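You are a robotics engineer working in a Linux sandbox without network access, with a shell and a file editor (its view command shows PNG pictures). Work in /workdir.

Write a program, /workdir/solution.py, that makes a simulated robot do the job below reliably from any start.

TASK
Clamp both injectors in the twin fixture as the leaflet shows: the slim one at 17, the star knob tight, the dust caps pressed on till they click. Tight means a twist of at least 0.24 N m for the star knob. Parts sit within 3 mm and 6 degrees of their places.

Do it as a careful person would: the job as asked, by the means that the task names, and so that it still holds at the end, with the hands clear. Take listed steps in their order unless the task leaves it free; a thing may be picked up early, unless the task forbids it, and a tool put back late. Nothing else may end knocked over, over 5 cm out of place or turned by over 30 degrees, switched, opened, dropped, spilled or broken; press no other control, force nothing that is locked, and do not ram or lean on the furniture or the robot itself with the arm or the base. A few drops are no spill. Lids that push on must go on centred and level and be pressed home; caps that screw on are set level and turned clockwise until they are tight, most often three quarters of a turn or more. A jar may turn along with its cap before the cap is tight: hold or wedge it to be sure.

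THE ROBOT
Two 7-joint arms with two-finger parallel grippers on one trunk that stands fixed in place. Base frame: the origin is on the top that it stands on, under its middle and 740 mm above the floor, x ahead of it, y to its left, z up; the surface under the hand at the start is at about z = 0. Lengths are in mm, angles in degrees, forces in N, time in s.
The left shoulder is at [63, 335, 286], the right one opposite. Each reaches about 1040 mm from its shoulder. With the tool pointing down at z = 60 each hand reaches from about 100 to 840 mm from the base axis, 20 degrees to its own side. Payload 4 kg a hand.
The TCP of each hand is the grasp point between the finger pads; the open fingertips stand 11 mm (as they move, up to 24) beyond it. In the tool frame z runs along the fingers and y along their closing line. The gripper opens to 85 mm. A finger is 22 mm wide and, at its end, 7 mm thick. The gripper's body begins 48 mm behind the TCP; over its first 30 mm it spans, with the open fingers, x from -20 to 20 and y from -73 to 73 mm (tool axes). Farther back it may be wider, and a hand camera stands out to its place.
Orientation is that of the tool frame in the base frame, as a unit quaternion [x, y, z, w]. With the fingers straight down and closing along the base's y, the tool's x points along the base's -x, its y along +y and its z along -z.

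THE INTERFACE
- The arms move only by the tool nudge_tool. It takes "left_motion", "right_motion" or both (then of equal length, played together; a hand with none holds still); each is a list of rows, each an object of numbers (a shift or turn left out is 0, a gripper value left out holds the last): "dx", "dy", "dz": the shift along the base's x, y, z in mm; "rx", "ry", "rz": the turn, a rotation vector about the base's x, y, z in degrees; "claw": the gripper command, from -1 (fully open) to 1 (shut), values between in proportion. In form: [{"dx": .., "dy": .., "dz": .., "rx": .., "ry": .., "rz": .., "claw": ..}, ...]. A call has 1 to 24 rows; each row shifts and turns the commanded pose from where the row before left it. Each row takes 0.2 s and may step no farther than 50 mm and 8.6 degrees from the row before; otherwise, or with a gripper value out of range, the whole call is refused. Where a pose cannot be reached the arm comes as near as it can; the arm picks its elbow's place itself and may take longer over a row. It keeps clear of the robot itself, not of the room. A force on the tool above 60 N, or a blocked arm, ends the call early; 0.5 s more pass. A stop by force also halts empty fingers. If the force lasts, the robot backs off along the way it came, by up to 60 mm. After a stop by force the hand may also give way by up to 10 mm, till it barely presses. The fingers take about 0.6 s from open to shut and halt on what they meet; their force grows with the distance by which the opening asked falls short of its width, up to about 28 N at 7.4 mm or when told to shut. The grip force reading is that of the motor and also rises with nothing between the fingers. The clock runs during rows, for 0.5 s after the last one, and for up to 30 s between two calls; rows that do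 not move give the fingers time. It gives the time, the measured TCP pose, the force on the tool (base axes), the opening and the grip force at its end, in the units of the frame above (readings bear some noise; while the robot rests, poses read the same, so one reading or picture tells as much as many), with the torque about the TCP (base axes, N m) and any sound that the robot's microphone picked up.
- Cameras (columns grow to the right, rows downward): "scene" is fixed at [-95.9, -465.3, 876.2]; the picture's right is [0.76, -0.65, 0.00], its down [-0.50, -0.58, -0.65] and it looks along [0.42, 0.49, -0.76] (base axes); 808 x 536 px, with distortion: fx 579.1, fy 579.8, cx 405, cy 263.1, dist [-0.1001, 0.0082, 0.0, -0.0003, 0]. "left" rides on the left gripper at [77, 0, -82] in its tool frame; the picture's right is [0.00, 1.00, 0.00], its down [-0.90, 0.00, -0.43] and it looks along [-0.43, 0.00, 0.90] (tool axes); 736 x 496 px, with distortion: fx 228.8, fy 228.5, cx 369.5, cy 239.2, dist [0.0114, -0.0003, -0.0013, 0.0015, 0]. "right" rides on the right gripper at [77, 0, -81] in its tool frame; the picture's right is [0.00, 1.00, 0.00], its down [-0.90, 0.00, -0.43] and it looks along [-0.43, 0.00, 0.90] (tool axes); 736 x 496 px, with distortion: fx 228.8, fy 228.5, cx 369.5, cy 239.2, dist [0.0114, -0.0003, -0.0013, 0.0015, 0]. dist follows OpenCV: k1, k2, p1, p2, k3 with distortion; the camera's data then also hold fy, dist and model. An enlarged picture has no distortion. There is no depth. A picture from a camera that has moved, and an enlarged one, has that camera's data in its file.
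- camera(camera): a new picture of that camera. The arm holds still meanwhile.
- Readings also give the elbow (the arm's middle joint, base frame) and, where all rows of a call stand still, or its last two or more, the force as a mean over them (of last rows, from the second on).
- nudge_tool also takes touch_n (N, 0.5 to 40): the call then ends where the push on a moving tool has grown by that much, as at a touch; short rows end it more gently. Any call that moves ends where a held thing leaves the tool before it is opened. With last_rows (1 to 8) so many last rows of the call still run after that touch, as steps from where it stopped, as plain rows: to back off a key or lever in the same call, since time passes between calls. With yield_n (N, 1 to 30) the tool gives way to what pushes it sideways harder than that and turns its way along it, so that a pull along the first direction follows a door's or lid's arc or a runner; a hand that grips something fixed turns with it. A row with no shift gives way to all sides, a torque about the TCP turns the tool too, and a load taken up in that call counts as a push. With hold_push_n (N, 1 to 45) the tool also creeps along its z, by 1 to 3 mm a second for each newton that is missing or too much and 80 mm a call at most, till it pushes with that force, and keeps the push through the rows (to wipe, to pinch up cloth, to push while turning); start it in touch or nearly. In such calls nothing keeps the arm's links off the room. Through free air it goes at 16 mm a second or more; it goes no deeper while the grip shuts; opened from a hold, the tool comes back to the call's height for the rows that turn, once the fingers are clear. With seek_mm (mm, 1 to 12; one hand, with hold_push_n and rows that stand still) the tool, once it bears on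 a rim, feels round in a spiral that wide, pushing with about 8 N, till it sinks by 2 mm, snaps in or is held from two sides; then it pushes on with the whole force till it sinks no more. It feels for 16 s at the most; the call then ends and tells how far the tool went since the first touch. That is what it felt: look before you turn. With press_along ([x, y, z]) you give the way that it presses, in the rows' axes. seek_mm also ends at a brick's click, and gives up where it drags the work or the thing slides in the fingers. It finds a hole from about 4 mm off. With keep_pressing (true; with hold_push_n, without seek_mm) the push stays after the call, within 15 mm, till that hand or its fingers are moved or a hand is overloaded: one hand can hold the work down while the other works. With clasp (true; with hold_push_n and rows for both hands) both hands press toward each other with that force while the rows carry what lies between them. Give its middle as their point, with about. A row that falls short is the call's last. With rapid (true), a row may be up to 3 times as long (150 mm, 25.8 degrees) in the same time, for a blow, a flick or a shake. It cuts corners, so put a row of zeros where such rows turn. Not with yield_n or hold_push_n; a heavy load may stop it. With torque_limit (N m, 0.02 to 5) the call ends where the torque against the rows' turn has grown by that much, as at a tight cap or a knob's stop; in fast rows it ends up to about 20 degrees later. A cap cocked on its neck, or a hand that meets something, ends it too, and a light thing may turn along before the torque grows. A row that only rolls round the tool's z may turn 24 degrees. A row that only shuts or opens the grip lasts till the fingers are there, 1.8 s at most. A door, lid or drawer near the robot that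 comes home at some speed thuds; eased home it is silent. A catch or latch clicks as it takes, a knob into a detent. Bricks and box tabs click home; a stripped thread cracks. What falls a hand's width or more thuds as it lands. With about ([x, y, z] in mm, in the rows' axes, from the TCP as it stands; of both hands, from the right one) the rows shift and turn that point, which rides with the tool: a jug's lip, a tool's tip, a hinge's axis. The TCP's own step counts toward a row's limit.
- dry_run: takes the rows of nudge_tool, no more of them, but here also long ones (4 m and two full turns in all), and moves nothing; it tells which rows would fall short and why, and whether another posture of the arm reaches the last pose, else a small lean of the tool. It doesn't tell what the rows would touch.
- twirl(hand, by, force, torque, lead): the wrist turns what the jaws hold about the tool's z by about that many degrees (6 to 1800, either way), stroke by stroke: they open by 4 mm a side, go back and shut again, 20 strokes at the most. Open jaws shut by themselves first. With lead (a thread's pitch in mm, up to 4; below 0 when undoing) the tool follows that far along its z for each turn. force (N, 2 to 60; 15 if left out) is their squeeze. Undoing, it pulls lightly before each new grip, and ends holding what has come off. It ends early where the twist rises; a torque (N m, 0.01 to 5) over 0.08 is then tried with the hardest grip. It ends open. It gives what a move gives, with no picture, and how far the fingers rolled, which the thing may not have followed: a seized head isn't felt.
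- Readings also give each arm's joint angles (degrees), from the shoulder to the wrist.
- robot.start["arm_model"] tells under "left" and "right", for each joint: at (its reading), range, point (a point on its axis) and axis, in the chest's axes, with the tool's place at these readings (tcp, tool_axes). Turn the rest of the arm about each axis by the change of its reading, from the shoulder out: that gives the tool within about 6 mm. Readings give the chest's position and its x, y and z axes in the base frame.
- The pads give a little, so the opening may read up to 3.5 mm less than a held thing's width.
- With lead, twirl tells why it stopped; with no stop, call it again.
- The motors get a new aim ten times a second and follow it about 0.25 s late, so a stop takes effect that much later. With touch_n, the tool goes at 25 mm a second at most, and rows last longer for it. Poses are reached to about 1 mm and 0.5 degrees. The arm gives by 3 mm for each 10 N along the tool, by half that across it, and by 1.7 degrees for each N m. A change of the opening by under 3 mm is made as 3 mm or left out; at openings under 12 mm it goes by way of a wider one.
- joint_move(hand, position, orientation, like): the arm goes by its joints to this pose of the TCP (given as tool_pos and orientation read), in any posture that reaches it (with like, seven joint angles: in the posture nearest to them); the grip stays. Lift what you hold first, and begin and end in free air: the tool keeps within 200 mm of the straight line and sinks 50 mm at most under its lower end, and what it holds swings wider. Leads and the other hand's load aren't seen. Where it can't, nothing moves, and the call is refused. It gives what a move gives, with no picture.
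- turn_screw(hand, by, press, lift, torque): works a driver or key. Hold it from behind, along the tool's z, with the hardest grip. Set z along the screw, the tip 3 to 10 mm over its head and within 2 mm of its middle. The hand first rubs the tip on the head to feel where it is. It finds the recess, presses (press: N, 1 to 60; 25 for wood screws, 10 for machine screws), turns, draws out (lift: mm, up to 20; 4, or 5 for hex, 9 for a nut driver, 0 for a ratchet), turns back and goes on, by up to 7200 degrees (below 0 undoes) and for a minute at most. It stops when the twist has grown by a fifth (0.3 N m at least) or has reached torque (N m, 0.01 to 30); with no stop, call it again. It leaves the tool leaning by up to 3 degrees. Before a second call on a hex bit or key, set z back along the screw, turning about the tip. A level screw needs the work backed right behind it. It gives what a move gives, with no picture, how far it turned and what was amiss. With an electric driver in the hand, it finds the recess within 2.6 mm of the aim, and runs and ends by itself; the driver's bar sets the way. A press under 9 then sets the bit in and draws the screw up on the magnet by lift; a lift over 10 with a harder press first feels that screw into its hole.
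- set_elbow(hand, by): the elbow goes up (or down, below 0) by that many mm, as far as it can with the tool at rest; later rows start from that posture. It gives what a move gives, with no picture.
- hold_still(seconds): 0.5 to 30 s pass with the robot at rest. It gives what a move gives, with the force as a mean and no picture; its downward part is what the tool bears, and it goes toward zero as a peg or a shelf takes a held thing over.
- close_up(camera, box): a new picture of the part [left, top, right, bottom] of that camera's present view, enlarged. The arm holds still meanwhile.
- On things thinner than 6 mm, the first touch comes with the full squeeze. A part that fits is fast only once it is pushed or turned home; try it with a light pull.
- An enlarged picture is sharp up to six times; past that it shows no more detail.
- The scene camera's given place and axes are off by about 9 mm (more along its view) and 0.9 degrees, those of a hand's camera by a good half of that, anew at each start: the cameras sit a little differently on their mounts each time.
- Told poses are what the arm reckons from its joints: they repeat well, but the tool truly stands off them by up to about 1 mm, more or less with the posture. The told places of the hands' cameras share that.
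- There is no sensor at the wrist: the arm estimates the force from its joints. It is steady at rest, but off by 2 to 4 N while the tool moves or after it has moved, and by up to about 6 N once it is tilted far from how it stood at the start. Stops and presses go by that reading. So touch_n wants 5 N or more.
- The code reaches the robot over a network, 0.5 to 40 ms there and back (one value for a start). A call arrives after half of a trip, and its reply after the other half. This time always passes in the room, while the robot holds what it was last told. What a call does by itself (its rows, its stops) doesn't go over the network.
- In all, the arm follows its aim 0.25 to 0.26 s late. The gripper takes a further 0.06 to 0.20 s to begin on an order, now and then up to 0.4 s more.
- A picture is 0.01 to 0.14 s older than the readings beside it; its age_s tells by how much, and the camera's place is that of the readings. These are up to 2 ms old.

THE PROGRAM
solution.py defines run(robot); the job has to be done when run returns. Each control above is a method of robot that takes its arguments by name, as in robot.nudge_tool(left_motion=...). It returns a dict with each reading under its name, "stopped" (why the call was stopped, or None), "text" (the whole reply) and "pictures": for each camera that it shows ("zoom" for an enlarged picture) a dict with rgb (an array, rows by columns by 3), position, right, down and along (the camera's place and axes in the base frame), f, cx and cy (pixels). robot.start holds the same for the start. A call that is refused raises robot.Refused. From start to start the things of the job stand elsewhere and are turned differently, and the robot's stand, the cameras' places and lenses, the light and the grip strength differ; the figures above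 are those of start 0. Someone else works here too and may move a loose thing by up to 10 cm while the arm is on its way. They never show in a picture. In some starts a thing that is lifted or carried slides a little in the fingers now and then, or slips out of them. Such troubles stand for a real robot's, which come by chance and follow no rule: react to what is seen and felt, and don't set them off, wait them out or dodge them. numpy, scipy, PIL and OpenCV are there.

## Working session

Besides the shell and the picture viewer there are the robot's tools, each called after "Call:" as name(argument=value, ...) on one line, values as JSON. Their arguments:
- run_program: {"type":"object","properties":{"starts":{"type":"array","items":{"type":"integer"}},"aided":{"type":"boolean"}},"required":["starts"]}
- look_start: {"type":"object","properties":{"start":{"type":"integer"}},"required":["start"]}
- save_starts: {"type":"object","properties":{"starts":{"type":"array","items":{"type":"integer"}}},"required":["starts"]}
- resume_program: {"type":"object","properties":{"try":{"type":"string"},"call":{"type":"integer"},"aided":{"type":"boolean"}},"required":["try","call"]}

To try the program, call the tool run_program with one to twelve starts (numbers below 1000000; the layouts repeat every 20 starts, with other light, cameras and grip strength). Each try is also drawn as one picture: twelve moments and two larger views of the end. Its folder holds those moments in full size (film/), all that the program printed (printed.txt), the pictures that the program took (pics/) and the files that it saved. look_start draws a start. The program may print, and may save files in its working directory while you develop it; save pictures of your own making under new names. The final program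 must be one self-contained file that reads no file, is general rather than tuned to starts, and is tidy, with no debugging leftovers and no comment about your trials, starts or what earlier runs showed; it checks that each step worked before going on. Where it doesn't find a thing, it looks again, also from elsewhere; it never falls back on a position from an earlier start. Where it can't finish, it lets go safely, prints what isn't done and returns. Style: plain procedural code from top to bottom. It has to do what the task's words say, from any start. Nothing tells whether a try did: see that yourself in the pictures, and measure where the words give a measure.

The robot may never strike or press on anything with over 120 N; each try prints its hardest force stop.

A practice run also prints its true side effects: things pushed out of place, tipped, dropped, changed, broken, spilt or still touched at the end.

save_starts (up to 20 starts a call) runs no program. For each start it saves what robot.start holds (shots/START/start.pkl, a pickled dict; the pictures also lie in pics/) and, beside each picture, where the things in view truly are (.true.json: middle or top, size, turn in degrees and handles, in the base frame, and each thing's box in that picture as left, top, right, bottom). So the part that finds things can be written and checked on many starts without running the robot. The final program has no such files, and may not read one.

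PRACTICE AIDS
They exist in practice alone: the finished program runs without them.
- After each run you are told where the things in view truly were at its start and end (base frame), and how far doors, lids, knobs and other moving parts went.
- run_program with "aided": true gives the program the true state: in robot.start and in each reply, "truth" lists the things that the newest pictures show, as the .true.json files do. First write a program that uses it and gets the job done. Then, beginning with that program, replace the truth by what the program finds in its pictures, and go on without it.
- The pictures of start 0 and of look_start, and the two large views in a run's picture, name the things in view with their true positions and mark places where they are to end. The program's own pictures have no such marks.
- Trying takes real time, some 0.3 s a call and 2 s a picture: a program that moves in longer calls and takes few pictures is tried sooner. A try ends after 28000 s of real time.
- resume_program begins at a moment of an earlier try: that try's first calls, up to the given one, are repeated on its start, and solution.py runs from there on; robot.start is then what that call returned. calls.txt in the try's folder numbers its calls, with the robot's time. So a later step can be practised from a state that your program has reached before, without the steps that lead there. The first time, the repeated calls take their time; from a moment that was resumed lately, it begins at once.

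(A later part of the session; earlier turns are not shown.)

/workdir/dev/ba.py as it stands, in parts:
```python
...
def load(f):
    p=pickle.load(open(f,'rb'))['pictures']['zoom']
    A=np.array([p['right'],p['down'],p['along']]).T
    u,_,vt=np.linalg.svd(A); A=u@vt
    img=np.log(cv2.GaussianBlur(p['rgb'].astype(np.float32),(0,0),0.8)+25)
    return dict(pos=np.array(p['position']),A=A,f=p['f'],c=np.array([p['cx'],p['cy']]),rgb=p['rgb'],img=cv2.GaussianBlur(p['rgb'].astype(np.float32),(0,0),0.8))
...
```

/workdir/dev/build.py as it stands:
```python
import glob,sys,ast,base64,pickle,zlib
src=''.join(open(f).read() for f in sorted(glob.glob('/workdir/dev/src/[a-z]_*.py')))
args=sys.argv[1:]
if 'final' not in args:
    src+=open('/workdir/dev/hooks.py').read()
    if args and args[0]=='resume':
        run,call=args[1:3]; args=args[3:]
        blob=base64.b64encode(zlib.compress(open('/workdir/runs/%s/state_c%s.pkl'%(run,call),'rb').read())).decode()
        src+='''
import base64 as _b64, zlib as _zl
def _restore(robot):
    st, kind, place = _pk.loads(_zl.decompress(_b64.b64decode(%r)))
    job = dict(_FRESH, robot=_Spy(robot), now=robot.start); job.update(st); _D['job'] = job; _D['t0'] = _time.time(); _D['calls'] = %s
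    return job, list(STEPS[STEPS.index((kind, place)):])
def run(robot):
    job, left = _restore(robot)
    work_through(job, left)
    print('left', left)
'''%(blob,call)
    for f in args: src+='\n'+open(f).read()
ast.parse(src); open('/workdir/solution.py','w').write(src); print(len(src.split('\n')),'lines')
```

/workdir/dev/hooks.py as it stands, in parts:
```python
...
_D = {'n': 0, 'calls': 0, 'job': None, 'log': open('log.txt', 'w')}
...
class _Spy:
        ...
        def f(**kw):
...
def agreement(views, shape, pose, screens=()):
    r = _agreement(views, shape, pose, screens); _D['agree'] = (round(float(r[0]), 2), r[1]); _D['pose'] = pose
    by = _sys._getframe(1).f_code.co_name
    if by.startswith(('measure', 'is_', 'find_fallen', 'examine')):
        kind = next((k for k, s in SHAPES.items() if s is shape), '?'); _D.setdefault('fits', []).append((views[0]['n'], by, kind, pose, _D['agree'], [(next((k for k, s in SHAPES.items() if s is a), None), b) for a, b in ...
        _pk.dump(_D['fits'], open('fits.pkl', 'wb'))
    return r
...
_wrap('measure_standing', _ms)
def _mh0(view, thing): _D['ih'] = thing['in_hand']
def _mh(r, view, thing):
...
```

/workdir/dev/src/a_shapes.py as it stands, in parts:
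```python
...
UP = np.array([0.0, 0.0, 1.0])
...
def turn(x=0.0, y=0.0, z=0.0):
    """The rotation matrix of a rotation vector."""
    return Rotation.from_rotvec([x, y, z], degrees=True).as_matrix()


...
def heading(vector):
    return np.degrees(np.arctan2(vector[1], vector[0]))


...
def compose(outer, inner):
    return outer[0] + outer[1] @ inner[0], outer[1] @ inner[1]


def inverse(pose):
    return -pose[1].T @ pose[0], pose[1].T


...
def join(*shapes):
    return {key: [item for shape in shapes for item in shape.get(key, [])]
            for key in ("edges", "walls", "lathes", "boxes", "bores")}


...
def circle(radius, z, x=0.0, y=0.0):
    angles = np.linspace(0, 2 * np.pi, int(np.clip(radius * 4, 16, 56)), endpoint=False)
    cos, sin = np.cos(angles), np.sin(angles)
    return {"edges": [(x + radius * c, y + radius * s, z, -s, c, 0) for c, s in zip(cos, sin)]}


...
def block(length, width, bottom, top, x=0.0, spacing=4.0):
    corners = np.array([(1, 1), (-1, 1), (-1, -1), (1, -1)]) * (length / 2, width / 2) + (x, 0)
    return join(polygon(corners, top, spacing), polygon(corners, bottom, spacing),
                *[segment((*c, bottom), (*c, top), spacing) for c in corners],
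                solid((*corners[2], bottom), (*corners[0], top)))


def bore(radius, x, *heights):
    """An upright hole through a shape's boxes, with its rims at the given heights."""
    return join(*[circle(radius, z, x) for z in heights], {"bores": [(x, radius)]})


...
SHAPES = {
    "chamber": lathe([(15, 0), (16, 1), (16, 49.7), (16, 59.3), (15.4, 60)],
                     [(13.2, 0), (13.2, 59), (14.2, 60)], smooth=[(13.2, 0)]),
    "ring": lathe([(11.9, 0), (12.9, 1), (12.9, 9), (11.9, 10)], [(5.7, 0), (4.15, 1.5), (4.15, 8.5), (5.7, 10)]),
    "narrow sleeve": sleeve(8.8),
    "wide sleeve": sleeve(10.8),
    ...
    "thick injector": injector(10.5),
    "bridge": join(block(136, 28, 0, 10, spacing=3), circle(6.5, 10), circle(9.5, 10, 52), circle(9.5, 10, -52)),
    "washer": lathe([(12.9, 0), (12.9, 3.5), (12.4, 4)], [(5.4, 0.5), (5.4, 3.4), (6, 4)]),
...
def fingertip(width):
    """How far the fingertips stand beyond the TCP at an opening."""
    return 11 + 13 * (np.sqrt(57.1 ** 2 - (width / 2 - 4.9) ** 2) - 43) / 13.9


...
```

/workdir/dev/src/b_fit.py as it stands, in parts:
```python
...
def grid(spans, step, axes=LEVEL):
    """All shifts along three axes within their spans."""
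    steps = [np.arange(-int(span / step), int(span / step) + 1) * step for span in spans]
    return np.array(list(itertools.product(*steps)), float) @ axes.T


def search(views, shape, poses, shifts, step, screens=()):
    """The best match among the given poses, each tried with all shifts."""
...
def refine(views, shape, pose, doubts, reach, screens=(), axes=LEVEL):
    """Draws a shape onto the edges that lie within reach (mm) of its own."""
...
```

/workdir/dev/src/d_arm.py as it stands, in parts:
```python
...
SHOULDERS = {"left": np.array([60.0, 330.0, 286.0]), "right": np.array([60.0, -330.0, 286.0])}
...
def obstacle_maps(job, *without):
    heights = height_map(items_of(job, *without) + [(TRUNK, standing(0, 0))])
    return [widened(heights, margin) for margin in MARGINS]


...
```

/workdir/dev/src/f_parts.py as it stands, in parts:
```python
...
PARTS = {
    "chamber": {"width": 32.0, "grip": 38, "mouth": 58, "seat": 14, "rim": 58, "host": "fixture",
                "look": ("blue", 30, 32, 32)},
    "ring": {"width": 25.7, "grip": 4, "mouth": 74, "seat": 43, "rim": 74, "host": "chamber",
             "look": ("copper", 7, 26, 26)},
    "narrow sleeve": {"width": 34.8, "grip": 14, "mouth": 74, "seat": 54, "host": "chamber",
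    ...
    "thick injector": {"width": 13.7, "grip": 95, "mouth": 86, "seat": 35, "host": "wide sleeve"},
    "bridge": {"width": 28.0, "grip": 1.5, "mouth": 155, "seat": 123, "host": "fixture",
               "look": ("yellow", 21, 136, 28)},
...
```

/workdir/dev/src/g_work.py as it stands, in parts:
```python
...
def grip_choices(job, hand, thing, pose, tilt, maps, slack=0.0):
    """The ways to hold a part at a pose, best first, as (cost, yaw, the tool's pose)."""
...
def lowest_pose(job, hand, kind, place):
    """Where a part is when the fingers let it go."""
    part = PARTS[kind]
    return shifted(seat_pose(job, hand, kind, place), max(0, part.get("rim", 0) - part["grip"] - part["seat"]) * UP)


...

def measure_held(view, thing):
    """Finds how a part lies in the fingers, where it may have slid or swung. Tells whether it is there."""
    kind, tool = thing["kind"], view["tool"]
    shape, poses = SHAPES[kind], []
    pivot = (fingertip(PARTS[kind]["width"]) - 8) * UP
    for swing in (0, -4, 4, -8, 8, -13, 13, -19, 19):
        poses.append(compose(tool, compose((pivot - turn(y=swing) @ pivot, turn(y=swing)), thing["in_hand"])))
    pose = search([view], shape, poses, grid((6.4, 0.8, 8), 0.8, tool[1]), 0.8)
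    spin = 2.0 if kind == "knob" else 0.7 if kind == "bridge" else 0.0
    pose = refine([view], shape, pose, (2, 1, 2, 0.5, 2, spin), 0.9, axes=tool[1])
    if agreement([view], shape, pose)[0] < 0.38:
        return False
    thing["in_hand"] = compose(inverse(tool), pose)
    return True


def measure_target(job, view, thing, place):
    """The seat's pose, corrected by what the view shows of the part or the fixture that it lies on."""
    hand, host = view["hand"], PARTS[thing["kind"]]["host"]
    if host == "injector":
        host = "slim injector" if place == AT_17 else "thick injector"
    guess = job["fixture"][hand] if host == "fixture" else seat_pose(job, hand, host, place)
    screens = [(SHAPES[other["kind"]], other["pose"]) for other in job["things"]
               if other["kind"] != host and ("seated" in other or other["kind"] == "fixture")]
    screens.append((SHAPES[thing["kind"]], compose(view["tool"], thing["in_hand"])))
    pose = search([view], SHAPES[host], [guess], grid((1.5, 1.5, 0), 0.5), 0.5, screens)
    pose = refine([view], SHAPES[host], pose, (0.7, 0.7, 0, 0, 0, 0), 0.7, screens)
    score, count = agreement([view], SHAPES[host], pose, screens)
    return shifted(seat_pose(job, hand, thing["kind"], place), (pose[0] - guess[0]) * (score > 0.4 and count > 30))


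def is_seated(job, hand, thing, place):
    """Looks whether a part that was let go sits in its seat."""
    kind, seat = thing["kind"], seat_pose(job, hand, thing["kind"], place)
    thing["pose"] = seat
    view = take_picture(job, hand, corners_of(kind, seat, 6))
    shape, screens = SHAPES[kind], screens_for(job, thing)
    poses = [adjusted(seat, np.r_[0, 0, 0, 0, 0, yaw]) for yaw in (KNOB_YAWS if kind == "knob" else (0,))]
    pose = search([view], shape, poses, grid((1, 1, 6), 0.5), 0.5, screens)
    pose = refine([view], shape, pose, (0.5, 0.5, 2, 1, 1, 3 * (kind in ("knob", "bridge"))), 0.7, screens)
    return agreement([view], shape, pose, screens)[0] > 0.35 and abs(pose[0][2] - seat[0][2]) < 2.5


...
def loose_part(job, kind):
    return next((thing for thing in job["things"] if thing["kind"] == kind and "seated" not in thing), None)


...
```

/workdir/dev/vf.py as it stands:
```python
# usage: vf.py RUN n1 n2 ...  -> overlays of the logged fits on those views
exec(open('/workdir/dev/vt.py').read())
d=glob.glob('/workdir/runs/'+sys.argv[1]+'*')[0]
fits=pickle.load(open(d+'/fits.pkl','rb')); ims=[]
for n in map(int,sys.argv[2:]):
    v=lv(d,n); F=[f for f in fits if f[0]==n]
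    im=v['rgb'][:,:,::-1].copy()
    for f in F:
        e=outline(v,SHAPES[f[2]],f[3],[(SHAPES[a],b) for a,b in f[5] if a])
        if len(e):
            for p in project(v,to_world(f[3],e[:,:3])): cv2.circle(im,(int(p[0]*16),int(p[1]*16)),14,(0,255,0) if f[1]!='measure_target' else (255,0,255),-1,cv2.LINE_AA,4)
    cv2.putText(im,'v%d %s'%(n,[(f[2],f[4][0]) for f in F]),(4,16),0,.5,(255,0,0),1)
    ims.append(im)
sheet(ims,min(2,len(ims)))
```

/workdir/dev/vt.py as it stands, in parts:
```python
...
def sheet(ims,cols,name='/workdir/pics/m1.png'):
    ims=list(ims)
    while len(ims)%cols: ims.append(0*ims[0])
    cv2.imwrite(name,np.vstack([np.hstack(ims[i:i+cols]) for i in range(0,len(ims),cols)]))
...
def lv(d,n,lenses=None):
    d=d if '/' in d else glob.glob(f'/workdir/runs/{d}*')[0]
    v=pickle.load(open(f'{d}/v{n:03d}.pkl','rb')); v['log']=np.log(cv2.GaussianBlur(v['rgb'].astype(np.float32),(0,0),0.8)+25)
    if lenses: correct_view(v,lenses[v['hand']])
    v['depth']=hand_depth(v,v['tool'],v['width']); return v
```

View /workdir/pics/m1.png

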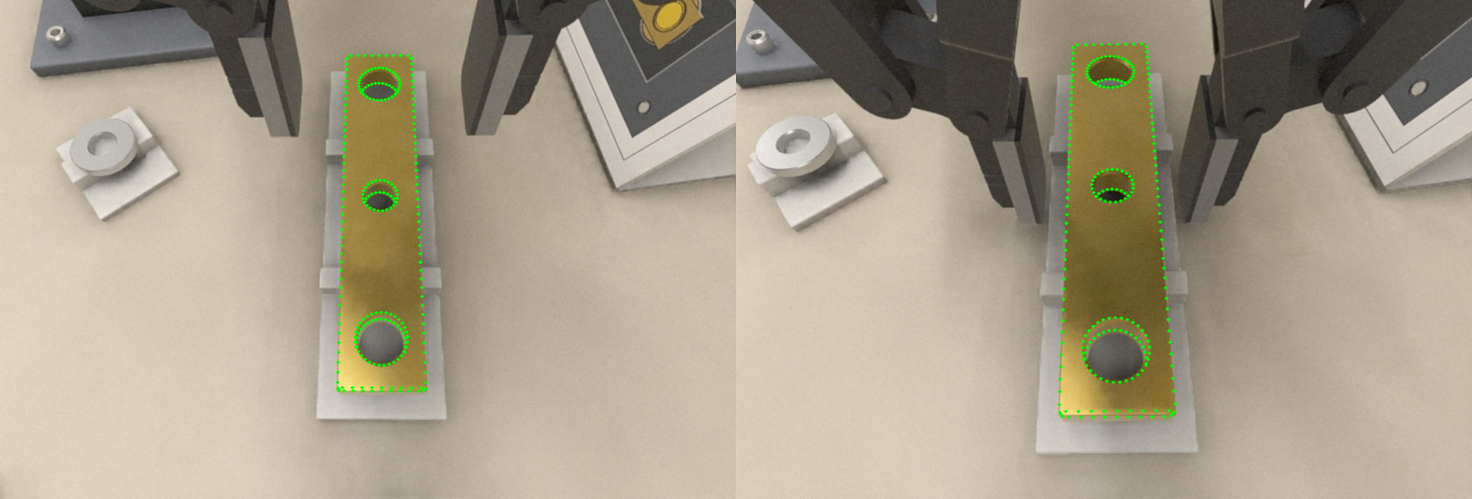

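```bash
cd /workdir && python3 - <<'E'
p='/workdir/dev/src/a_shapes.py'; s=open(p).read()
s=s.replace('''"bridge": join(block(136, 28, 0, 10, spacing=3), circle(6.5, 10), circle(9.5, 10, 52), circle(9.5, 10, -52)),''',
'''"bridge": join(block(136, 28, 0, 10, spacing=3), bore(6.4, 0, 0, 10), *[bore(8.5, x, 0, 10) for x in (52.3, -52.3)]),''')
open(p,'w').write(s)
p='/workdir/dev/src/f_parts.py'; s=open(p).read()
s=s.replace('"width": 28.0, "grip": 1.5','"width": 28.0, "grip": -3')
open(p,'w').write(s)
p='/workdir/dev/src/g_work.py'; s=open(p).read()
a=s.index('def measure_held'); b=s.index('def measure_target')
s=s[:a]+'''def measure_held(view, thing):
    """Finds how a part lies in the fingers, where it may have slid or swung. Tells whether it is there."""
    kind, tool = thing["kind"], view["tool"]
    shape, before = SHAPES[kind], compose(tool, thing["in_hand"])
    pivot = (fingertip(PARTS[kind]["width"]) - 8) * UP
    swings = [turn(y=angle) for angle in (-4, 4, -8, 8, -13, 13, -19, 19)] + [turn(x=angle) for angle in (-9, 9)]
    swung = [compose(tool, compose((pivot - swing @ pivot, swing), thing["in_hand"])) for swing in swings]
    slides = grid((8, 0.8, 12), 0.8, tool[1])
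    spin = 2.0 if kind == "knob" else 0.7 if kind == "bridge" else 0.0
    fits = []
    for surprise, pose in ((0, before), (0.05, search([view], shape, [before], slides, 0.8)),
                           (0.12, search([view], shape, swung, slides, 0.8))):
        pose = refine([view], shape, pose, (1.2, 1, 1.2, 0.5, 1, spin), 1.2, axes=tool[1])
        fits.append((agreement([view], shape, pose)[0] - surprise, pose))
    pose = max(fits, key=lambda fit: fit[0])[1]
    if agreement([view], shape, pose)[0] < 0.4:
        return False
    thing["in_hand"] = compose(inverse(tool), pose)
    return True


'''+s[b:]
s=s.replace("grid((1, 1, 6), 0.5), 0.5, screens)","grid((1, 1, 8), 0.5), 0.5, screens)").replace("abs(pose[0][2] - seat[0][2]) < 2.5","abs(pose[0][2] - seat[0][2]) < 4")
open(p,'w').write(s)
p='/workdir/dev/hooks.py'; s=open(p).read()
s=s.replace('''def _mh0(view, thing): _D['ih'] = thing['in_hand']''','''def _mh0(view, thing): _D['ih'] = thing['in_hand']; _pk.dump(thing, open('ih%03d.pkl' % view['n'], 'wb'))''')
open(p,'w').write(s)
p='/workdir/dev/vf.py'; s=open(p).read()
s=s.replace("F=[f for f in fits if f[0]==n]","F=list({f[1]:f for f in fits if f[0]==n}.values())")
open(p,'w').write(s)
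E
python3 dev/build.py; df -h /workdir | tail -1; du -sh runs
```

```text
1418 lines
/dev/vda        252G  2.6G   79G   4% /
1.2G	runs
```

Call:
run_program(starts=[43,44,45,46,47,48,49,50,51], aided=true)

```text
start 43: the program ran to its end; ended at 756 s after 342 calls; force stops 0; side effects: none; picture: runs/017_start43/film.png
truly, at the start (base frame, mm): spray chamber middle [314.0, 163.0, 30.0], turned 78.0 degrees; nozzle seat ring middle [418.0, 315.0, 5.0], turned -123.0 degrees; narrow clamping sleeve middle [105.0, 68.0, 16.0], turned 164.0 degrees; slim injector middle [310.0, 329.0, 64.0], turned -120.0 degrees; spray chamber middle [205.0, 27.0, 30.0], turned -73.0 degrees; nozzle seat ring middle [376.0, 419.0, 5.0], turned 52.0 degrees; wide clamping sleeve middle [420.0, -132.0, 16.0], turned -19.0 degrees; thick injector middle [276.0, 270.0, 64.0], turned -120.0 degrees; clamp bridge middle [463.0, -258.0, 18.0], turned -96.0 degrees; clamp washer middle [386.0, -203.0, 14.0], turned -69.0 degrees; inlet dust cap middle [174.0, -431.0, 8.0], turned 51.0 degrees; inlet dust cap middle [203.0, -263.0, 8.0], turned -116.0 degrees; star knob middle [336.0, -324.0, 15.0], turned -172.0 degrees; injector fixture leaflet middle [600.0, 79.0, 133.0], turned -82.0 degrees; injector rack middle [292.0, 298.0, 26.0], turned -120.0 degrees; washer perch middle [386.0, -203.0, 6.0], turned -69.0 degrees
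truly, at the end (base frame, mm): spray chamber middle [335.0, -57.0, 44.0], turned 8.0 degrees; nozzle seat ring middle [335.0, -58.0, 48.0], turned -90.0 degrees; narrow clamping sleeve middle [335.0, 47.0, 70.0], turned -126.0 degrees; slim injector middle [335.0, 46.0, 95.0], turned -160.0 degrees; spray chamber middle [335.0, 47.0, 44.0], turned -91.0 degrees; nozzle seat ring middle [335.0, 47.0, 48.0], turned -23.0 degrees; wide clamping sleeve middle [335.0, -58.0, 70.0], turned 60.0 degrees; thick injector middle [335.0, -58.0, 95.0], turned -90.0 degrees; clamp bridge middle [335.0, -5.0, 128.0], turned 90.0 degrees; clamp washer middle [335.0, -5.0, 135.0], turned -81.0 degrees; inlet dust cap middle [335.0, -58.0, 149.0], turned -27.0 degrees; inlet dust cap middle [335.0, 46.0, 149.0], turned -96.0 degrees; star knob middle [335.0, -5.0, 152.0], turned 153.0 degrees; washer perch middle [386.0, -203.0, 6.0], turned -69.0 degrees; clamp rest middle [463.0, -258.0, 7.0], turned -96.0 degrees; injector fixture leaflet middle [600.0, 79.0, 133.0], turned -82.0 degrees
Not done: []

start 44: the program ran to its end; ended at 264 s after 150 calls; force stops 0; side effects: none; picture: runs/017_start44/film.png
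truly, at the start (base frame, mm): spray chamber middle [450.0, 82.0, 30.0], turned -132.0 degrees; nozzle seat ring middle [355.0, 552.0, 5.0], turned -27.0 degrees; narrow clamping sleeve middle [125.0, 169.0, 16.0], turned 146.0 degrees; slim injector middle [327.0, 484.0, 64.0], turned -86.0 degrees; spray chamber middle [151.0, 369.0, 30.0], turned 7.0 degrees; nozzle seat ring middle [258.0, 340.0, 5.0], turned 29.0 degrees; wide clamping sleeve middle [87.0, 3.0, 16.0], turned -147.0 degrees; thick injector middle [332.0, 416.0, 64.0], turned -86.0 degrees; clamp bridge middle [450.0, -34.0, 18.0], turned -95.0 degrees; clamp washer middle [336.0, 34.0, 14.0], turned -61.0 degrees; inlet dust cap middle [276.0, -15.0, 8.0], turned 57.0 degrees; inlet dust cap middle [433.0, -144.0, 8.0], turned 19.0 degrees; star knob middle [323.0, -96.0, 15.0], turned 76.0 degrees; clamp rest middle [450.0, -34.0, 7.0], turned -95.0 degrees; washer perch middle [336.0, 34.0, 6.0], turned -61.0 degrees; injector rack middle [330.0, 448.0, 26.0], turned -86.0 degrees
truly, at the end (base frame, mm): spray chamber middle [335.0, 247.0, 44.0], turned -68.0 degrees; nozzle seat ring middle [355.0, 552.0, 5.0], turned -27.0 degrees; narrow clamping sleeve middle [125.0, 169.0, 16.0], turned 146.0 degrees; slim injector middle [327.0, 484.0, 64.0], turned -86.0 degrees; spray chamber middle [234.0, 242.0, 16.0], turned -43.0 degrees; nozzle seat ring middle [258.0, 340.0, 5.0], turned 29.0 degrees; wide clamping sleeve middle [87.0, 3.0, 16.0], turned -147.0 degrees; thick injector middle [332.0, 416.0, 64.0], turned -86.0 degrees; clamp bridge middle [450.0, -34.0, 18.0], turned -95.0 degrees; clamp washer middle [336.0, 34.0, 14.0], turned -61.0 degrees; inlet dust cap middle [276.0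, -15.0, 8.0], turned 57.0 degrees; inlet dust cap middle [433.0, -144.0, 8.0], turned 19.0 degrees; star knob middle [323.0, -96.0, 15.0], turned 76.0 degrees; washer perch middle [336.0, 34.0, 6.0], turned -61.0 degrees; injector rack middle [330.0, 448.0, 26.0], turned -86.0 degrees; clamp rest middle [450.0, -34.0, 7.0], turned -95.0 degrees
Not done: [('chamber', -52.0), ('ring', 52.0), ('ring', -52.0), ('narrow sleeve', 52.0), ('wide sleeve', -52.0), ('slim injector', 52.0), ('thick injector', -52.0), ('bridge', 0.0), ('washer', 0.0), ('knob', 0.0), ('cap', 52.0), ('cap', -52.0)]

start 45: the program ran to its end; ended at 761 s after 363 calls; force stops 0; side effects: none; picture: runs/017_start45/film.png
truly, at the start (base frame, mm): spray chamber middle [216.0, 207.0, 30.0], turned 95.0 degrees; nozzle seat ring middle [160.0, 58.0, 5.0], turned 21.0 degrees; narrow clamping sleeve middle [460.0, 59.0, 16.0], turned 165.0 degrees; slim injector middle [437.0, 287.0, 64.0], turned -104.0 degrees; spray chamber middle [338.0, 164.0, 30.0], turned -120.0 degrees; nozzle seat ring middle [453.0, 117.0, 5.0], turned -36.0 degrees; wide clamping sleeve middle [438.0, -71.0, 16.0], turned 14.0 degrees; thick injector middle [421.0, 221.0, 64.0], turned -104.0 degrees; clamp bridge middle [438.0, -225.0, 18.0], turned -100.0 degrees; clamp washer middle [243.0, -114.0, 14.0], turned -96.0 degrees; inlet dust cap middle [181.0, -217.0, 8.0], turned -83.0 degrees; inlet dust cap middle [178.0, -408.0, 8.0], turned 90.0 degrees; star knob middle [290.0, -294.0, 15.0], turned -87.0 degrees; clamp rest middle [438.0, -225.0, 7.0], turned -100.0 degrees; injector fixture leaflet middle [618.0, -11.0, 133.0], turned -92.0 degrees; washer perch middle [243.0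, -114.0, 6.0], turned -96.0 degrees
truly, at the end (base frame, mm): spray chamber middle [335.0, -57.0, 44.0], turned 54.0 degrees; nozzle seat ring middle [335.0, 47.0, 48.0], turned -11.0 degrees; narrow clamping sleeve middle [335.0, 46.0, 70.0], turned 175.0 degrees; slim injector middle [335.0, 46.0, 95.0], turned -91.0 degrees; spray chamber middle [335.0, 47.0, 44.0], turned 152.0 degrees; nozzle seat ring middle [335.0, -57.0, 48.0], turned -53.0 degrees; wide clamping sleeve middle [335.0, -57.0, 70.0], turned -46.0 degrees; thick injector middle [335.0, -58.0, 95.0], turned -92.0 degrees; clamp bridge middle [335.0, -5.0, 128.0], turned 90.0 degrees; clamp washer middle [335.0, -4.0, 135.0], turned -160.0 degrees; inlet dust cap middle [335.0, 46.0, 149.0], turned 16.0 degrees; inlet dust cap middle [335.0, -58.0, 149.0], turned 31.0 degrees; star knob middle [335.0, -5.0, 152.0], turned -75.0 degrees; washer perch middle [243.0, -114.0, 6.0], turned -96.0 degrees; clamp rest middle [438.0, -225.0, 7.0], turned -100.0 degrees; injector fixture leaflet middle [618.0, -11.0, 133.0], turned -92.0 degrees
Not done: []

start 46: the program ran to its end; ended at 776 s after 358 calls; force stops 0; side effects: none; picture: runs/017_start46/film.png
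truly, at the start (base frame, mm): spray chamber middle [302.0, 411.0, 30.0], turned 6.0 degrees; nozzle seat ring middle [225.0, 431.0, 5.0], turned -89.0 degrees; narrow clamping sleeve middle [500.0, -188.0, 16.0], turned -10.0 degrees; slim injector middle [489.0, 348.0, 64.0], turned -96.0 degrees; spray chamber middle [226.0, 90.0, 30.0], turned -83.0 degrees; nozzle seat ring middle [307.0, 329.0, 5.0], turned -132.0 degrees; wide clamping sleeve middle [215.0, -100.0, 16.0], turned 104.0 degrees; thick injector middle [482.0, 280.0, 64.0], turned -96.0 degrees; clamp bridge middle [415.0, -110.0, 18.0], turned -93.0 degrees; clamp washer middle [447.0, 47.0, 14.0], turned -105.0 degrees; inlet dust cap middle [284.0, -152.0, 8.0], turned -142.0 degrees; inlet dust cap middle [242.0, -277.0, 8.0], turned -19.0 degrees; star knob middle [243.0, -35.0, 15.0], turned 166.0 degrees; injector rack middle [485.0, 313.0, 26.0], turned -96.0 degrees; injector fixture leaflet middle [629.0, 145.0, 133.0], turned -90.0 degrees; washer perch middle [447.0, 47.0, 6.0], turned -105.0 degrees
truly, at the end (base frame, mm): spray chamber middle [335.0, 93.0, 44.0], turned -72.0 degrees; nozzle seat ring middle [335.0, 93.0, 48.0], turned 124.0 degrees; narrow clamping sleeve middle [335.0, 197.0, 70.0], turned 29.0 degrees; slim injector middle [335.0, 197.0, 95.0], turned -90.0 degrees; spray chamber middle [335.0, 197.0, 44.0], turned 5.0 degrees; nozzle seat ring middle [335.0, 197.0, 48.0], turned 154.0 degrees; wide clamping sleeve middle [335.0, 93.0, 70.0], turned 104.0 degrees; thick injector middle [335.0, 93.0, 95.0], turned -30.0 degrees; clamp bridge middle [335.0, 145.0, 128.0], turned -90.0 degrees; clamp washer middle [335.0, 145.0, 135.0], turned -90.0 degrees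; inlet dust cap middle [335.0, 93.0, 149.0], turned -7.0 degrees; inlet dust cap middle [335.0, 196.0, 149.0], turned -139.0 degrees; star knob middle [335.0, 145.0, 152.0], turned -57.0 degrees; washer perch middle [447.0, 47.0, 6.0], turned -105.0 degrees; clamp rest middle [415.0, -110.0, 7.0], turned -93.0 degrees; injector fixture leaflet middle [629.0, 145.0, 133.0], turned -90.0 degrees
Not done: []

start 47: the program ran to its end; ended at 805 s after 370 calls; force stops 0; side effects: none; picture: runs/017_start47/film.png
truly, at the start (base frame, mm): spray chamber middle [230.0, -12.0, 30.0], turned 10.0 degrees; nozzle seat ring middle [274.0, 394.0, 5.0], turned 37.0 degrees; narrow clamping sleeve middle [481.0, 133.0, 16.0], turned 12.0 degrees; slim injector middle [373.0, 393.0, 64.0], turned -92.0 degrees; spray chamber middle [393.0, 238.0, 30.0], turned 117.0 degrees; nozzle seat ring middle [169.0, 191.0, 5.0], turned -16.0 degrees; wide clamping sleeve middle [230.0, -102.0, 16.0], turned -79.0 degrees; thick injector middle [371.0, 326.0, 64.0], turned -92.0 degrees; clamp bridge middle [462.0, -161.0, 18.0], turned -73.0 degrees; clamp washer middle [468.0, 25.0, 14.0], turned -109.0 degrees; inlet dust cap middle [203.0, -206.0, 8.0], turned -150.0 degrees; inlet dust cap middle [345.0, -265.0, 8.0], turned -162.0 degrees; star knob middle [299.0, -195.0, 15.0], turned -50.0 degrees; injector fixture leaflet middle [622.0, 77.0, 133.0], turned -91.0 degrees; injector rack middle [372.0, 358.0, 26.0], turned -92.0 degrees; washer perch middle [468.0, 25.0, 6.0], turned -109.0 degrees
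truly, at the end (base frame, mm): spray chamber middle [335.0, 147.0, 44.0], turned 101.0 degrees; nozzle seat ring middle [336.0, 146.0, 48.0], turned 149.0 degrees; narrow clamping sleeve middle [335.0, 146.0, 70.0], turned 102.0 degrees; slim injector middle [335.0, 146.0, 95.0], turned -121.0 degrees; spray chamber middle [335.0, 43.0, 44.0], turned 75.0 degrees; nozzle seat ring middle [335.0, 43.0, 48.0], turned 67.0 degrees; wide clamping sleeve middle [336.0, 43.0, 70.0], turned 11.0 degrees; thick injector middle [336.0, 43.0, 95.0], turned -121.0 degrees; clamp bridge middle [335.0, 95.0, 128.0], turned 90.0 degrees; clamp washer middle [335.0, 95.0, 135.0], turned -102.0 degrees; inlet dust cap middle [336.0, 43.0, 149.0], turned -60.0 degrees; inlet dust cap middle [335.0, 147.0, 149.0], turned 159.0 degrees; star knob middle [335.0, 95.0, 152.0], turned 8.0 degrees; washer perch middle [468.0, 25.0, 6.0], turned -109.0 degrees; injector fixture leaflet middle [622.0, 77.0, 133.0], turned -91.0 degrees; clamp rest middle [462.0, -161.0, 7.0], turned -73.0 degrees
Not done: []

start 48: the program ran to its end; ended at 731 s after 312 calls; force stops 0; side effects: none; picture: runs/017_start48/film.png
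truly, at the start (base frame, mm): spray chamber middle [146.0, -52.0, 30.0], turned 166.0 degrees; nozzle seat ring middle [185.0, 211.0, 5.0], turned -27.0 degrees; narrow clamping sleeve middle [177.0, 66.0, 16.0], turned -158.0 degrees; slim injector middle [391.0, 247.0, 64.0], turned -68.0 degrees; spray chamber middle [413.0, -9.0, 30.0], turned 4.0 degrees; nozzle seat ring middle [219.0, 267.0, 5.0], turned 68.0 degrees; wide clamping sleeve middle [190.0, -195.0, 16.0], turned 96.0 degrees; thick injector middle [417.0, 185.0, 64.0], turned -68.0 degrees; clamp bridge middle [413.0, -238.0, 18.0], turned -73.0 degrees; clamp washer middle [278.0, -185.0, 14.0], turned -81.0 degrees; inlet dust cap middle [108.0, -397.0, 8.0], turned 15.0 degrees; inlet dust cap middle [242.0, -326.0, 8.0], turned 89.0 degrees; star knob middle [284.0, -247.0, 15.0], turned 91.0 degrees; injector fixture leaflet middle [579.0, 45.0, 133.0], turned -90.0 degrees; clamp rest middle [413.0, -238.0, 7.0], turned -73.0 degrees; washer perch middle [278.0, -185.0, 6.0], turned -81.0 degrees
truly, at the end (base frame, mm): spray chamber middle [285.0, -7.0, 44.0], turned 124.0 degrees; nozzle seat ring middle [285.0, 97.0, 48.0], turned 86.0 degrees; narrow clamping sleeve middle [285.0, 97.0, 70.0], turned -38.0 degrees; slim injector middle [285.0, 97.0, 95.0], turned -170.0 degrees; spray chamber middle [285.0, 97.0, 44.0], turned 26.0 degrees; nozzle seat ring middle [285.0, -7.0, 48.0], turned 177.0 degrees; wide clamping sleeve middle [285.0, -7.0, 70.0], turned -144.0 degrees; thick injector middle [285.0, -7.0, 95.0], turned -170.0 degrees; clamp bridge middle [285.0, 45.0, 128.0], turned 90.0 degrees; clamp washer middle [285.0, 45.0, 135.0], turned -150.0 degrees; inlet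 dust cap middle [285.0, 97.0, 149.0], turned 179.0 degrees; star knob middle [285.0, 45.0, 152.0], turned 158.0 degrees; injector rack middle [404.0, 216.0, 26.0], turned -68.0 degrees; injector fixture leaflet middle [579.0, 45.0, 133.0], turned -90.0 degrees; washer perch middle [278.0, -185.0, 6.0], turned -81.0 degrees; spacer collar middle [225.0, -555.0, 5.0], turned -90.0 degrees
Not done: [('cap', -52.0)]

start 49: the program ran to its end; ended at 780 s after 345 calls; force stops 0; side effects: none; picture: runs/017_start49/film.png
truly, at the start (base frame, mm): spray chamber middle [163.0, -35.0, 30.0], turned 105.0 degrees; nozzle seat ring middle [436.0, 249.0, 5.0], turned -143.0 degrees; slim injector middle [325.0, 177.0, 64.0], turned -91.0 degrees; spray chamber middle [422.0, 16.0, 30.0], turned 142.0 degrees; nozzle seat ring middle [226.0, 129.0, 5.0], turned 131.0 degrees; wide clamping sleeve middle [79.0, -246.0, 16.0], turned -35.0 degrees; thick injector middle [323.0, 109.0, 64.0], turned -91.0 degrees; clamp bridge middle [398.0, -196.0, 18.0], turned -79.0 degrees; clamp washer middle [310.0, -251.0, 14.0], turned -90.0 degrees; inlet dust cap middle [156.0, -472.0, 8.0], turned -86.0 degrees; inlet dust cap middle [241.0, -403.0, 8.0], turned 8.0 degrees; star knob middle [296.0, -321.0, 15.0], turned 54.0 degrees; injector fixture leaflet middle [562.0, -104.0, 133.0], turned -90.0 degrees; drive pin middle [375.0, -647.0, 26.0], turned -90.0 degrees; drive pin middle [375.0, -689.0, 26.0], turned -90.0 degrees; thread guard cap middle [300.0, -650.0, 7.0], turned -90.0 degrees
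truly, at the end (base frame, mm): spray chamber middle [285.0, -107.0, 44.0], turned 45.0 degrees; nozzle seat ring middle [286.0, -107.0, 48.0], turned -102.0 degrees; narrow clamping sleeve middle [286.0, -3.0, 70.0], turned -62.0 degrees; slim injector middle [286.0, -4.0, 95.0], turned -91.0 degrees; spray chamber middle [285.0, -3.0, 44.0], turned -45.0 degrees; nozzle seat ring middle [286.0, -3.0, 48.0], turned -113.0 degrees; wide clamping sleeve middle [286.0, -107.0, 70.0], turned 144.0 degrees; thick injector middle [286.0, -107.0, 95.0], turned -51.0 degrees; clamp bridge middle [285.0, -55.0, 128.0], turned 90.0 degrees; clamp washer middle [285.0, -55.0, 135.0], turned -87.0 degrees; inlet dust cap middle [286.0, -107.0, 149.0], turned -117.0 degrees; inlet dust cap middle [286.0, -4.0, 149.0], turned 138.0 degrees; star knob middle [285.0, -55.0, 152.0], turned 68.0 degrees; clamp rest middle [398.0, -196.0, 7.0], turned -79.0 degrees; washer perch middle [310.0, -251.0, 6.0], turned -90.0 degrees; injector fixture leaflet middle [562.0, -104.0, 133.0], turned -90.0 degrees
Not done: []

start 50: the program ran to its end; ended at 839 s after 399 calls; force stops 0; side effects: none; picture: runs/017_start50/film.png
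truly, at the start (base frame, mm): spray chamber middle [126.0, -95.0, 30.0], turned -83.0 degrees; nozzle seat ring middle [414.0, 81.0, 5.0], turned -178.0 degrees; narrow clamping sleeve middle [145.0, -40.0, 16.0], turned 161.0 degrees; slim injector middle [289.0, 278.0, 64.0], turned -64.0 degrees; spray chamber middle [355.0, 143.0, 30.0], turned -98.0 degrees; nozzle seat ring middle [262.0, 90.0, 5.0], turned 164.0 degrees; wide clamping sleeve middle [227.0, -94.0, 16.0], turned 48.0 degrees; thick injector middle [318.0, 217.0, 64.0], turned -64.0 degrees; clamp bridge middle [465.0, -291.0, 18.0], turned -109.0 degrees; clamp washer middle [236.0, -205.0, 14.0], turned -61.0 degrees; inlet dust cap middle [308.0, -368.0, 8.0], turned 121.0 degrees; inlet dust cap middle [375.0, -344.0, 8.0], turned 100.0 degrees; star knob middle [319.0, -251.0, 15.0], turned -49.0 degrees; injector fixture leaflet middle [572.0, 41.0, 133.0], turned -89.0 degrees; washer perch middle [236.0, -205.0, 6.0], turned -61.0 degrees; clamp rest middle [465.0, -291.0, 7.0], turned -109.0 degrees
truly, at the end (base frame, mm): spray chamber middle [335.0, 47.0, 44.0], turned 36.0 degrees; nozzle seat ring middle [336.0, -57.0, 48.0], turned -140.0 degrees; narrow clamping sleeve middle [335.0, 47.0, 70.0], turned 140.0 degrees; slim injector middle [335.0, 47.0, 95.0], turned -109.0 degrees; spray chamber middle [335.0, -57.0, 44.0], turned -168.0 degrees; nozzle seat ring middle [335.0, 47.0, 48.0], turned 65.0 degrees; wide clamping sleeve middle [336.0, -57.0, 70.0], turned -12.0 degrees; thick injector middle [336.0, -57.0, 95.0], turned -90.0 degrees; clamp bridge middle [335.0, -5.0, 128.0], turned 90.0 degrees; clamp washer middle [335.0, -5.0, 135.0], turned 0.0 degrees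; inlet dust cap middle [335.0, 47.0, 149.0], turned 180.0 degrees; inlet dust cap middle [336.0, -57.0, 149.0], turned 140.0 degrees; star knob middle [335.0, -5.0, 152.0], turned -93.0 degrees; washer perch middle [236.0, -205.0, 6.0], turned -61.0 degrees; injector fixture leaflet middle [572.0, 41.0, 133.0], turned -89.0 degrees; clamp rest middle [465.0, -291.0, 7.0], turned -109.0 degrees
Not done: []

start 51: the program ran to its end; ended at 468 s after 283 calls; force stops 0; side effects: none; picture: runs/017_start51/film.png
truly, at the start (base frame, mm): spray chamber middle [480.0, 317.0, 30.0], turned -67.0 degrees; nozzle seat ring middle [394.0, 617.0, 5.0], turned 38.0 degrees; narrow clamping sleeve middle [145.0, -10.0, 16.0], turned 174.0 degrees; slim injector middle [403.0, 477.0, 64.0], turned -87.0 degrees; spray chamber middle [158.0, 291.0, 30.0], turned -169.0 degrees; nozzle seat ring middle [549.0, 466.0, 5.0], turned 39.0 degrees; wide clamping sleeve middle [484.0, 104.0, 16.0], turned 162.0 degrees; thick injector middle [407.0, 410.0, 64.0], turned -87.0 degrees; clamp bridge middle [449.0, -102.0, 18.0], turned -91.0 degrees; clamp washer middle [442.0, 27.0, 14.0], turned -95.0 degrees; inlet dust cap middle [193.0, -198.0, 8.0], turned 49.0 degrees; inlet dust cap middle [208.0, -158.0, 8.0], turned 6.0 degrees; star knob middle [199.0, -17.0, 15.0], turned 6.0 degrees; washer perch middle [442.0, 27.0, 6.0], turned -95.0 degrees; clamp rest middle [449.0, -102.0, 7.0], turned -91.0 degrees; injector fixture leaflet middle [629.0, 195.0, 133.0], turned -90.0 degrees
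truly, at the end (base frame, mm): spray chamber middle [335.0, 247.0, 44.0], turned -37.0 degrees; nozzle seat ring middle [335.0, 246.0, 48.0], turned 31.0 degrees; narrow clamping sleeve middle [335.0, 246.0, 70.0], turned 104.0 degrees; slim injector middle [335.0, 246.0, 95.0], turned -90.0 degrees; spray chamber middle [335.0, 143.0, 44.0], turned 138.0 degrees; nozzle seat ring middle [335.0, 143.0, 48.0], turned 117.0 degrees; wide clamping sleeve middle [335.0, 143.0, 70.0], turned -139.0 degrees; thick injector middle [336.0, 143.0, 95.0], turned 27.0 degrees; clamp bridge middle [336.0, 195.0, 128.0], turned -90.0 degrees; clamp washer middle [442.0, 27.0, 14.0], turned -95.0 degrees; inlet dust cap middle [193.0, -198.0, 8.0], turned 49.0 degrees; inlet dust cap middle [208.0, -158.0, 8.0], turned 6.0 degrees; star knob middle [199.0, -17.0, 15.0], turned 6.0 degrees; washer perch middle [442.0, 27.0, 6.0], turned -95.0 degrees; injector fixture leaflet middle [629.0, 195.0, 133.0], turned -90.0 degrees; injector rack middle [405.0, 442.0, 26.0], turned -87.0 degrees
Not done: [('washer', 0.0), ('knob', 0.0), ('cap', 52.0), ('cap', -52.0)]
```

```bash
cd /workdir; python3 dev/sm.py 017
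```

```text
017_start43 756.2
  c257 washer 0: seated v61 True (0.89, 160) [0.81 -0.19 2.44] 0.5 Terr [1.3 0.1 1.5] tilt 0
  c301 cap 52: push {'touch_n': 14.0} True foot 140.0 xy [0.41 0.63] F [0.5, 3.6, 7.8] w 18.7
  c314 cap -52: standing v71 cap False (0.08, 132) [171.53 -434.99 -0.41] Terr [-22.5 -67. -0.4] tilt 0 vs tool [4.76 4.79]
  c315 cap -52: pick False w 34.3 0.1 [-39, 25, -9, 136, 12, 42, 0]
  c319 cap -52: standing v72 cap False (0.02, 145) [175.31 -442.49 -0.54] Terr [-18.7 -74.5 -0.5] tilt 0 vs tool [33.77 10.53]
  c319 cap -52: pick False w 34.0 0.1 [-40, 24, -10, 136, 12, 43, -1]
  c322 cap -52: spot [73] missing [] [('cap', [335, 47]), ('cap', [195, -368])]
017_start44 263.8
  c64 chamber 52: held v24 True (0.86, 302) slid [-0.34 -0.23 2.51] rot [-0.19 0.16 0.] Terr [0.4 -0.1 0.5] tilt 0 w 31.5
  c76 chamber -52: <dry_run plan_carry ['right hand would fall short: row 9, 10, 11 (row 9: the arm would meet the other arm; short by 74.0 mm and 1.0 degrees; another posture of the arm reaches the last pose)']
  c77 chamber -52: plan (left, cost, 77, pick, [254, 21, 60, 179, -29, 0], end, [286, -73, 60, 143, -29, 0], array([198., 204., 0.]))
  c108 chamber -52: <nudge_tool travel ['stopped in row 5 (left hand): the held thing left the tool; the commanded pose is now the measured one']
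  c108 chamber -52: TRAVEL FAILED left [334.62 141.32 148.97] [199.8 201.3 199.8] [-1.2, 1.8, -43.3, 128.7, 1.0, 59.8, -2.8]
  c111 chamber -52: spot [31] missing [] [('chamber', [335, 247]), ('chamber', [251, 242])]
  c115 chamber -52: standing v32 chamber False (0.11, 318) [257.58 239.71 -0.06] Terr [23.6 -2.3 13.9] tilt 90 vs tool [25.84 2.44]
  c115 chamber -52: pick False w 48.5 0.0 [-5, 16, -30, 134, 6, 41, -30]
  c118 chamber -52: spot [33] missing [] [('chamber', [335, 247]), ('chamber', [236, 231])]
  c122 chamber -52: standing v34 chamber False (0.11, 318) [223.6 232.77 -0.13] Terr [-10.4 -9.2 13.9] tilt 90 vs tool [9.89 7.37]
  c122 chamber -52: pick False w 48.5 0.0 [2, 17, -38, 135, 18, 43, -3]
  c125 chamber -52: spot [35] missing [] [('chamber', [335, 247]), ('chamber', [254, 244])]
  c129 chamber -52: standing v36 chamber False (0.13, 316) [259.33 239.2 -0.13] Terr [25.3 -2.8 13.9] tilt 90 vs tool [24.18 4.71]
  c129 chamber -52: pick False w 48.5 0.0 [-8, 17, -32, 134, 7, 41, -30]
  c132 chamber -52: spot [37] missing [] [('chamber', [335, 247]), ('chamber', [236, 231])]
  c136 chamber -52: standing v38 chamber False (0.09, 316) [239.81 219.67 0.04] Terr [5.8 -22.3 14.] tilt 90 vs tool [30.34 2.95]
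  c136 chamber -52: pick False w 48.5 0.1 [1, 18, -40, 135, 19, 43, -5]
  c139 chamber -52: spot [39] missing [] [('chamber', [335, 247]), ('chamber', [253, 244])]
  c143 chamber -52: standing v40 chamber False (0.12, 316) [258.8 239.13 -0.21] Terr [24.8 -2.9 13.8] tilt 90 vs tool [23.86 4.9]
  c143 chamber -52: pick False w 48.5 0.1 [-10, 18, -34, 134, 9, 41, -31]
  c146 chamber -52: spot [41] missing [] [('chamber', [335, 247]), ('chamber', [236, 231])]
  c150 chamber -52: standing v42 chamber False (0.1, 316) [242.8 218.63 0.02] Terr [8.8 -23.4 14.] tilt 90 vs tool [33.47 0.58]
  c150 chamber -52: pick False w 48.5 0.0 [0, 18, -41, 135, 20, 43, -6]
  c150 chamber -52: STEP FAILED chamber -52.0
017_start45 760.9
  c78 chamber -52: standing v27 chamber False (0.02, 316) [210.51 211.74 -0.11] Terr [65.5 -38.3 -0.1] tilt 0 vs tool [4.84 3.96]
  c79 chamber -52: pick False w 47.9 0.1 [50, 53, -48, 76, 40, 68, 79]
  c83 chamber -52: standing v28 chamber False (0.01, 316) [207.85 218.62 -0.1] Terr [62.9 -31.4 -0.1] tilt 0 vs tool [7.19 11.05]
  c83 chamber -52: pick False w 47.9 0.0 [50, 53, -48, 76, 40, 68, 78]
  c86 chamber -52: spot [29] missing [] [('chamber', [334, 48]), ('chamber', [144, 250])]
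  c124 ring 52: held v36 True (0.86, 161) slid [0.13 0.04 2.28] rot [0. 0.32 -0.] Terr [-0.6 0.9 0.3] tilt 0 w 24.8
  c285 washer 0: seated v65 True (0.89, 160) [0.07 -0.47 2.06] 0.1 Terr [-0.5 0.3 1.7] tilt 0
017_start46 776.2
  c90 chamber -52: target (0.61, 200) [0.01 1.66]
  c119 ring -52: plan (left, cost, 65, pick, [251, 31, 28, 179, -10, 0], end, [280, 57, 28, 303, -10, 0], array([270., 564., 0.]))
  c211 slim injector 52: held v51 True (0.5, 226) slid [3.37 -0.13 12.33] rot [0.04 -0.48 0.] Terr [0.6 -2.2 7.2] tilt 2 w 13.6
  c213 slim injector 52: held v52 True (0.68, 227) slid [-3.04 -0.42 6.85] rot [-0.21 0.39 -0.] Terr [0.6 0.8 0.] tilt 2 w 13.6
  c312 cap 52: <nudge_tool travel ['heard: thud', 'stopped in row 12 (left hand): the held thing left the tool; the commanded pose is now the measured one']
  c312 cap 52: TRAVEL FAILED left [335.23 197.15 213.03] [295.6 -72. 214.3] [27.4, 36.1, -53.4, 89.4, 30.5, 69.9, 61.0]
  c337 cap -52: spot [76] missing [] [('cap', [335, 197]), ('cap', [294, -215])]
017_start47 805.0
  c105 ring 52: <nudge_tool travel ['stopped in row 19 (right hand): the held thing left the tool; the commanded pose is now the measured one']
  c105 ring 52: TRAVEL FAILED right [335.08 146.47 131.67] [310.4 153.4 159.] [51.7, 40.7, -19.3, 77.8, 13.8, 63.7, 4.3]
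  c109 ring 52: plan (left, cost, 64, pick, [280, 19, 28, 191, -10, 0], end, [280, 33, 28, 57, -10, 0], array([294., 540., 0.]))
  c152 ring -52: spot [39] missing [] [('ring', [335, 147]), ('ring', [243, 134])]
  c280 bridge 0: push {'touch_n': 14.0} True foot 122.4 xy [-0.27 -0.34] F [-0.5, -1.6, 5.2] w 28.1
  c301 washer 0: seated v67 True (0.88, 160) [1.17 0.18 2.11] 0.4 Terr [1.3 -0.4 1.9] tilt 0
  c339 cap 52: push {'touch_n': 14.0} True foot 142.2 xy [0.24 0.25] F [-2.8, -1.0, 8.6] w 18.7
017_start48 731.5
  c266 washer 0: seated v61 True (0.89, 159) [0.48 -0.54 2.5] 0.4 Terr [0.7 -0.3 2.3] tilt 0
  c295 knob 0: seated v65 True (0.71, 158) [0.08 0.97 -2.06] 0.6 Terr [-0.2 0.8 -2.3] tilt 0
  c312 cap -52: plan None
  c312 cap -52: STEP FAILED cap -52.0
017_start49 780.3
  c186 slim injector 52: standing v46 slim injector True (0.54, 179) [325.06 176.99 3.92] Terr [0.1 0.4 -0.1] tilt 1 vs tool [1.13 0.92]
  c270 washer 0: seated v61 True (0.89, 162) [0.88 -0.15 2.23] 0.1 Terr [1.6 -0.1 2.] tilt 0
  c289 knob 0: push {'touch_n': 14.0} True foot 144.8 xy [-0.16 0.06] F [-2.2, 4.2, 7.4] w 34.1
017_start50 839.2
  c123 ring -52: standing v35 ring False (0.05, 172) [417.87 76.93 0.15] Terr [-32.1 -57.1 0.1] tilt 0 vs tool [5.02 4.38]
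  c124 ring -52: pick False w 41.2 0.1 [22, 35, -19, 107, 17, 41, -41]
  c128 ring -52: standing v36 ring False (0.08, 174) [401.91 70.62 0.14] Terr [-48.1 -63.4 0.1] tilt 0 vs tool [-9.61 12.7]
  c128 ring -52: pick False w 41.2 0.0 [21, 35, -20, 106, 17, 42, -41]
  c131 ring -52: spot [37] missing [] [('ring', [334, 47]), ('ring', [450, 133])]
  c148 ring -52: <nudge_tool travel ['heard: thud', 'stopped in row 10 (right hand): the held thing left the tool; the commanded pose is now the measured one']
  c148 ring -52: TRAVEL FAILED right [335.13 -57.07 131.67] [437.7 112.1 197.7] [36.4, 44.8, -27.6, 64.6, 19.6, 74.8, 98.3]
  c151 ring -52: spot [40] missing [] [('ring', [334, 47]), ('ring', [446, 136])]
  c163 ring -52: <nudge_tool travel ['heard: thud', 'stopped in row 14 (right hand): the held thing left the tool; the commanded pose is now the measured one']
  c163 ring -52: TRAVEL FAILED right [335.13 -57.07 131.67] [416.8 83.9 198.4] [37.3, 38.9, -21.8, 74.0, 14.4, 69.5, 69.8]
  c166 ring -52: spot [43] missing [] [('ring', [334, 47]), ('ring', [431, 101])]
  c205 narrow sleeve 52: held v50 True (0.84, 221) slid [-0.22 -0.16 2.83] rot [0.05 0.27 -0.] Terr [-0.2 -0.6 -0.2] tilt 0 w 33.5
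  c327 washer 0: seated v71 True (0.9, 160) [0.45 -0.77 2.32] 0.2 Terr [-0.4 -0.9 2.] tilt 0
  c378 cap 52: seated v79 True (0.89, 143) [0.44 -0.99 2.01] 0.2 Terr [0.6 -1.1 1.3] tilt 0
017_start51 468.0
  c109 ring 52: standing v31 ring False (0.02, 173) [544.01 470.52 -0.13] Terr [-77. 31.5 -0.1] tilt 0 vs tool [-3.04 4.99]
  c110 ring 52: pick False w 41.9 0.1 [-24, 42, -14, 91, 12, 49, 106]
  c114 ring 52: standing v32 ring False (0.0, 174) [540.27 478.53 -0.13] Terr [-80.7 39.5 -0.1] tilt 0 vs tool [-11.39 10.5]
  c114 ring 52: pick False w 41.9 0.1 [-25, 41, -14, 91, 12, 49, 106]
  c140 ring -52: spot [37] missing [] [('ring', [335, 248]), ('ring', [621, 440])]
  c141 ring -52: plan (left, cost, 75, pick, [588, 23, 29, 257, -23, 0], end, [446, 15, 29, 55, -23, 0], array([534., 564., 0.]))
  c254 thick injector -52: held v59 True (0.77, 220) slid [0.08 -0.06 2.19] rot [0.21 -0.1 0.] Terr [-0.8 0. -1.2] tilt 1 w 13.5
  c283 washer 0: plan None
  c283 washer 0: STEP FAILED washer 0.0
```

```bash
cd /workdir && cat > /tmp/t.py <<'E'
exec(open('/workdir/dev/vt.py').read())
ims=[cv2.resize(lv('/workdir/runs/'+r,n)['rgb'][:,:,::-1],(736,499)) for r,n in (('017_start44',31),('017_start44',34),('017_start51',37),('017_start46',76))]
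sheet(ims,2)
can_visit=lambda *a:True; make_way_for=lambda *a:None
job,kind,place=pickle.load(open(sorted(glob.glob('/workdir/runs/017_start51/state_c283.pkl'))[0],'rb'))
th=loose_part(job,kind); maps=obstacle_maps(job,th)
print([(t['kind'],t['pose'][0].round().tolist(),round(heading(t['pose'][1][:,0]))) for t in job['things'] if t['kind'] in('perch','washer','rest')])
for h in SHOULDERS:
  for tilt in (0,-10): print(h,tilt,len(grip_choices(job,h,th,th['pose'],tilt,maps)),len(grip_choices(job,h,th,lowest_pose(job,h,kind,place),tilt,maps,3.)))
E
python3 /tmp/t.py
```

```text
[('rest', [450.0, -101.0, 0.0], 89), ('perch', [443.0, 28.0, 0.0], -95), ('washer', [443.0, 28.0, 12.0], -95)]
left 0 0 31
left -10 0 32
right 0 0 31
right -10 0 32
```

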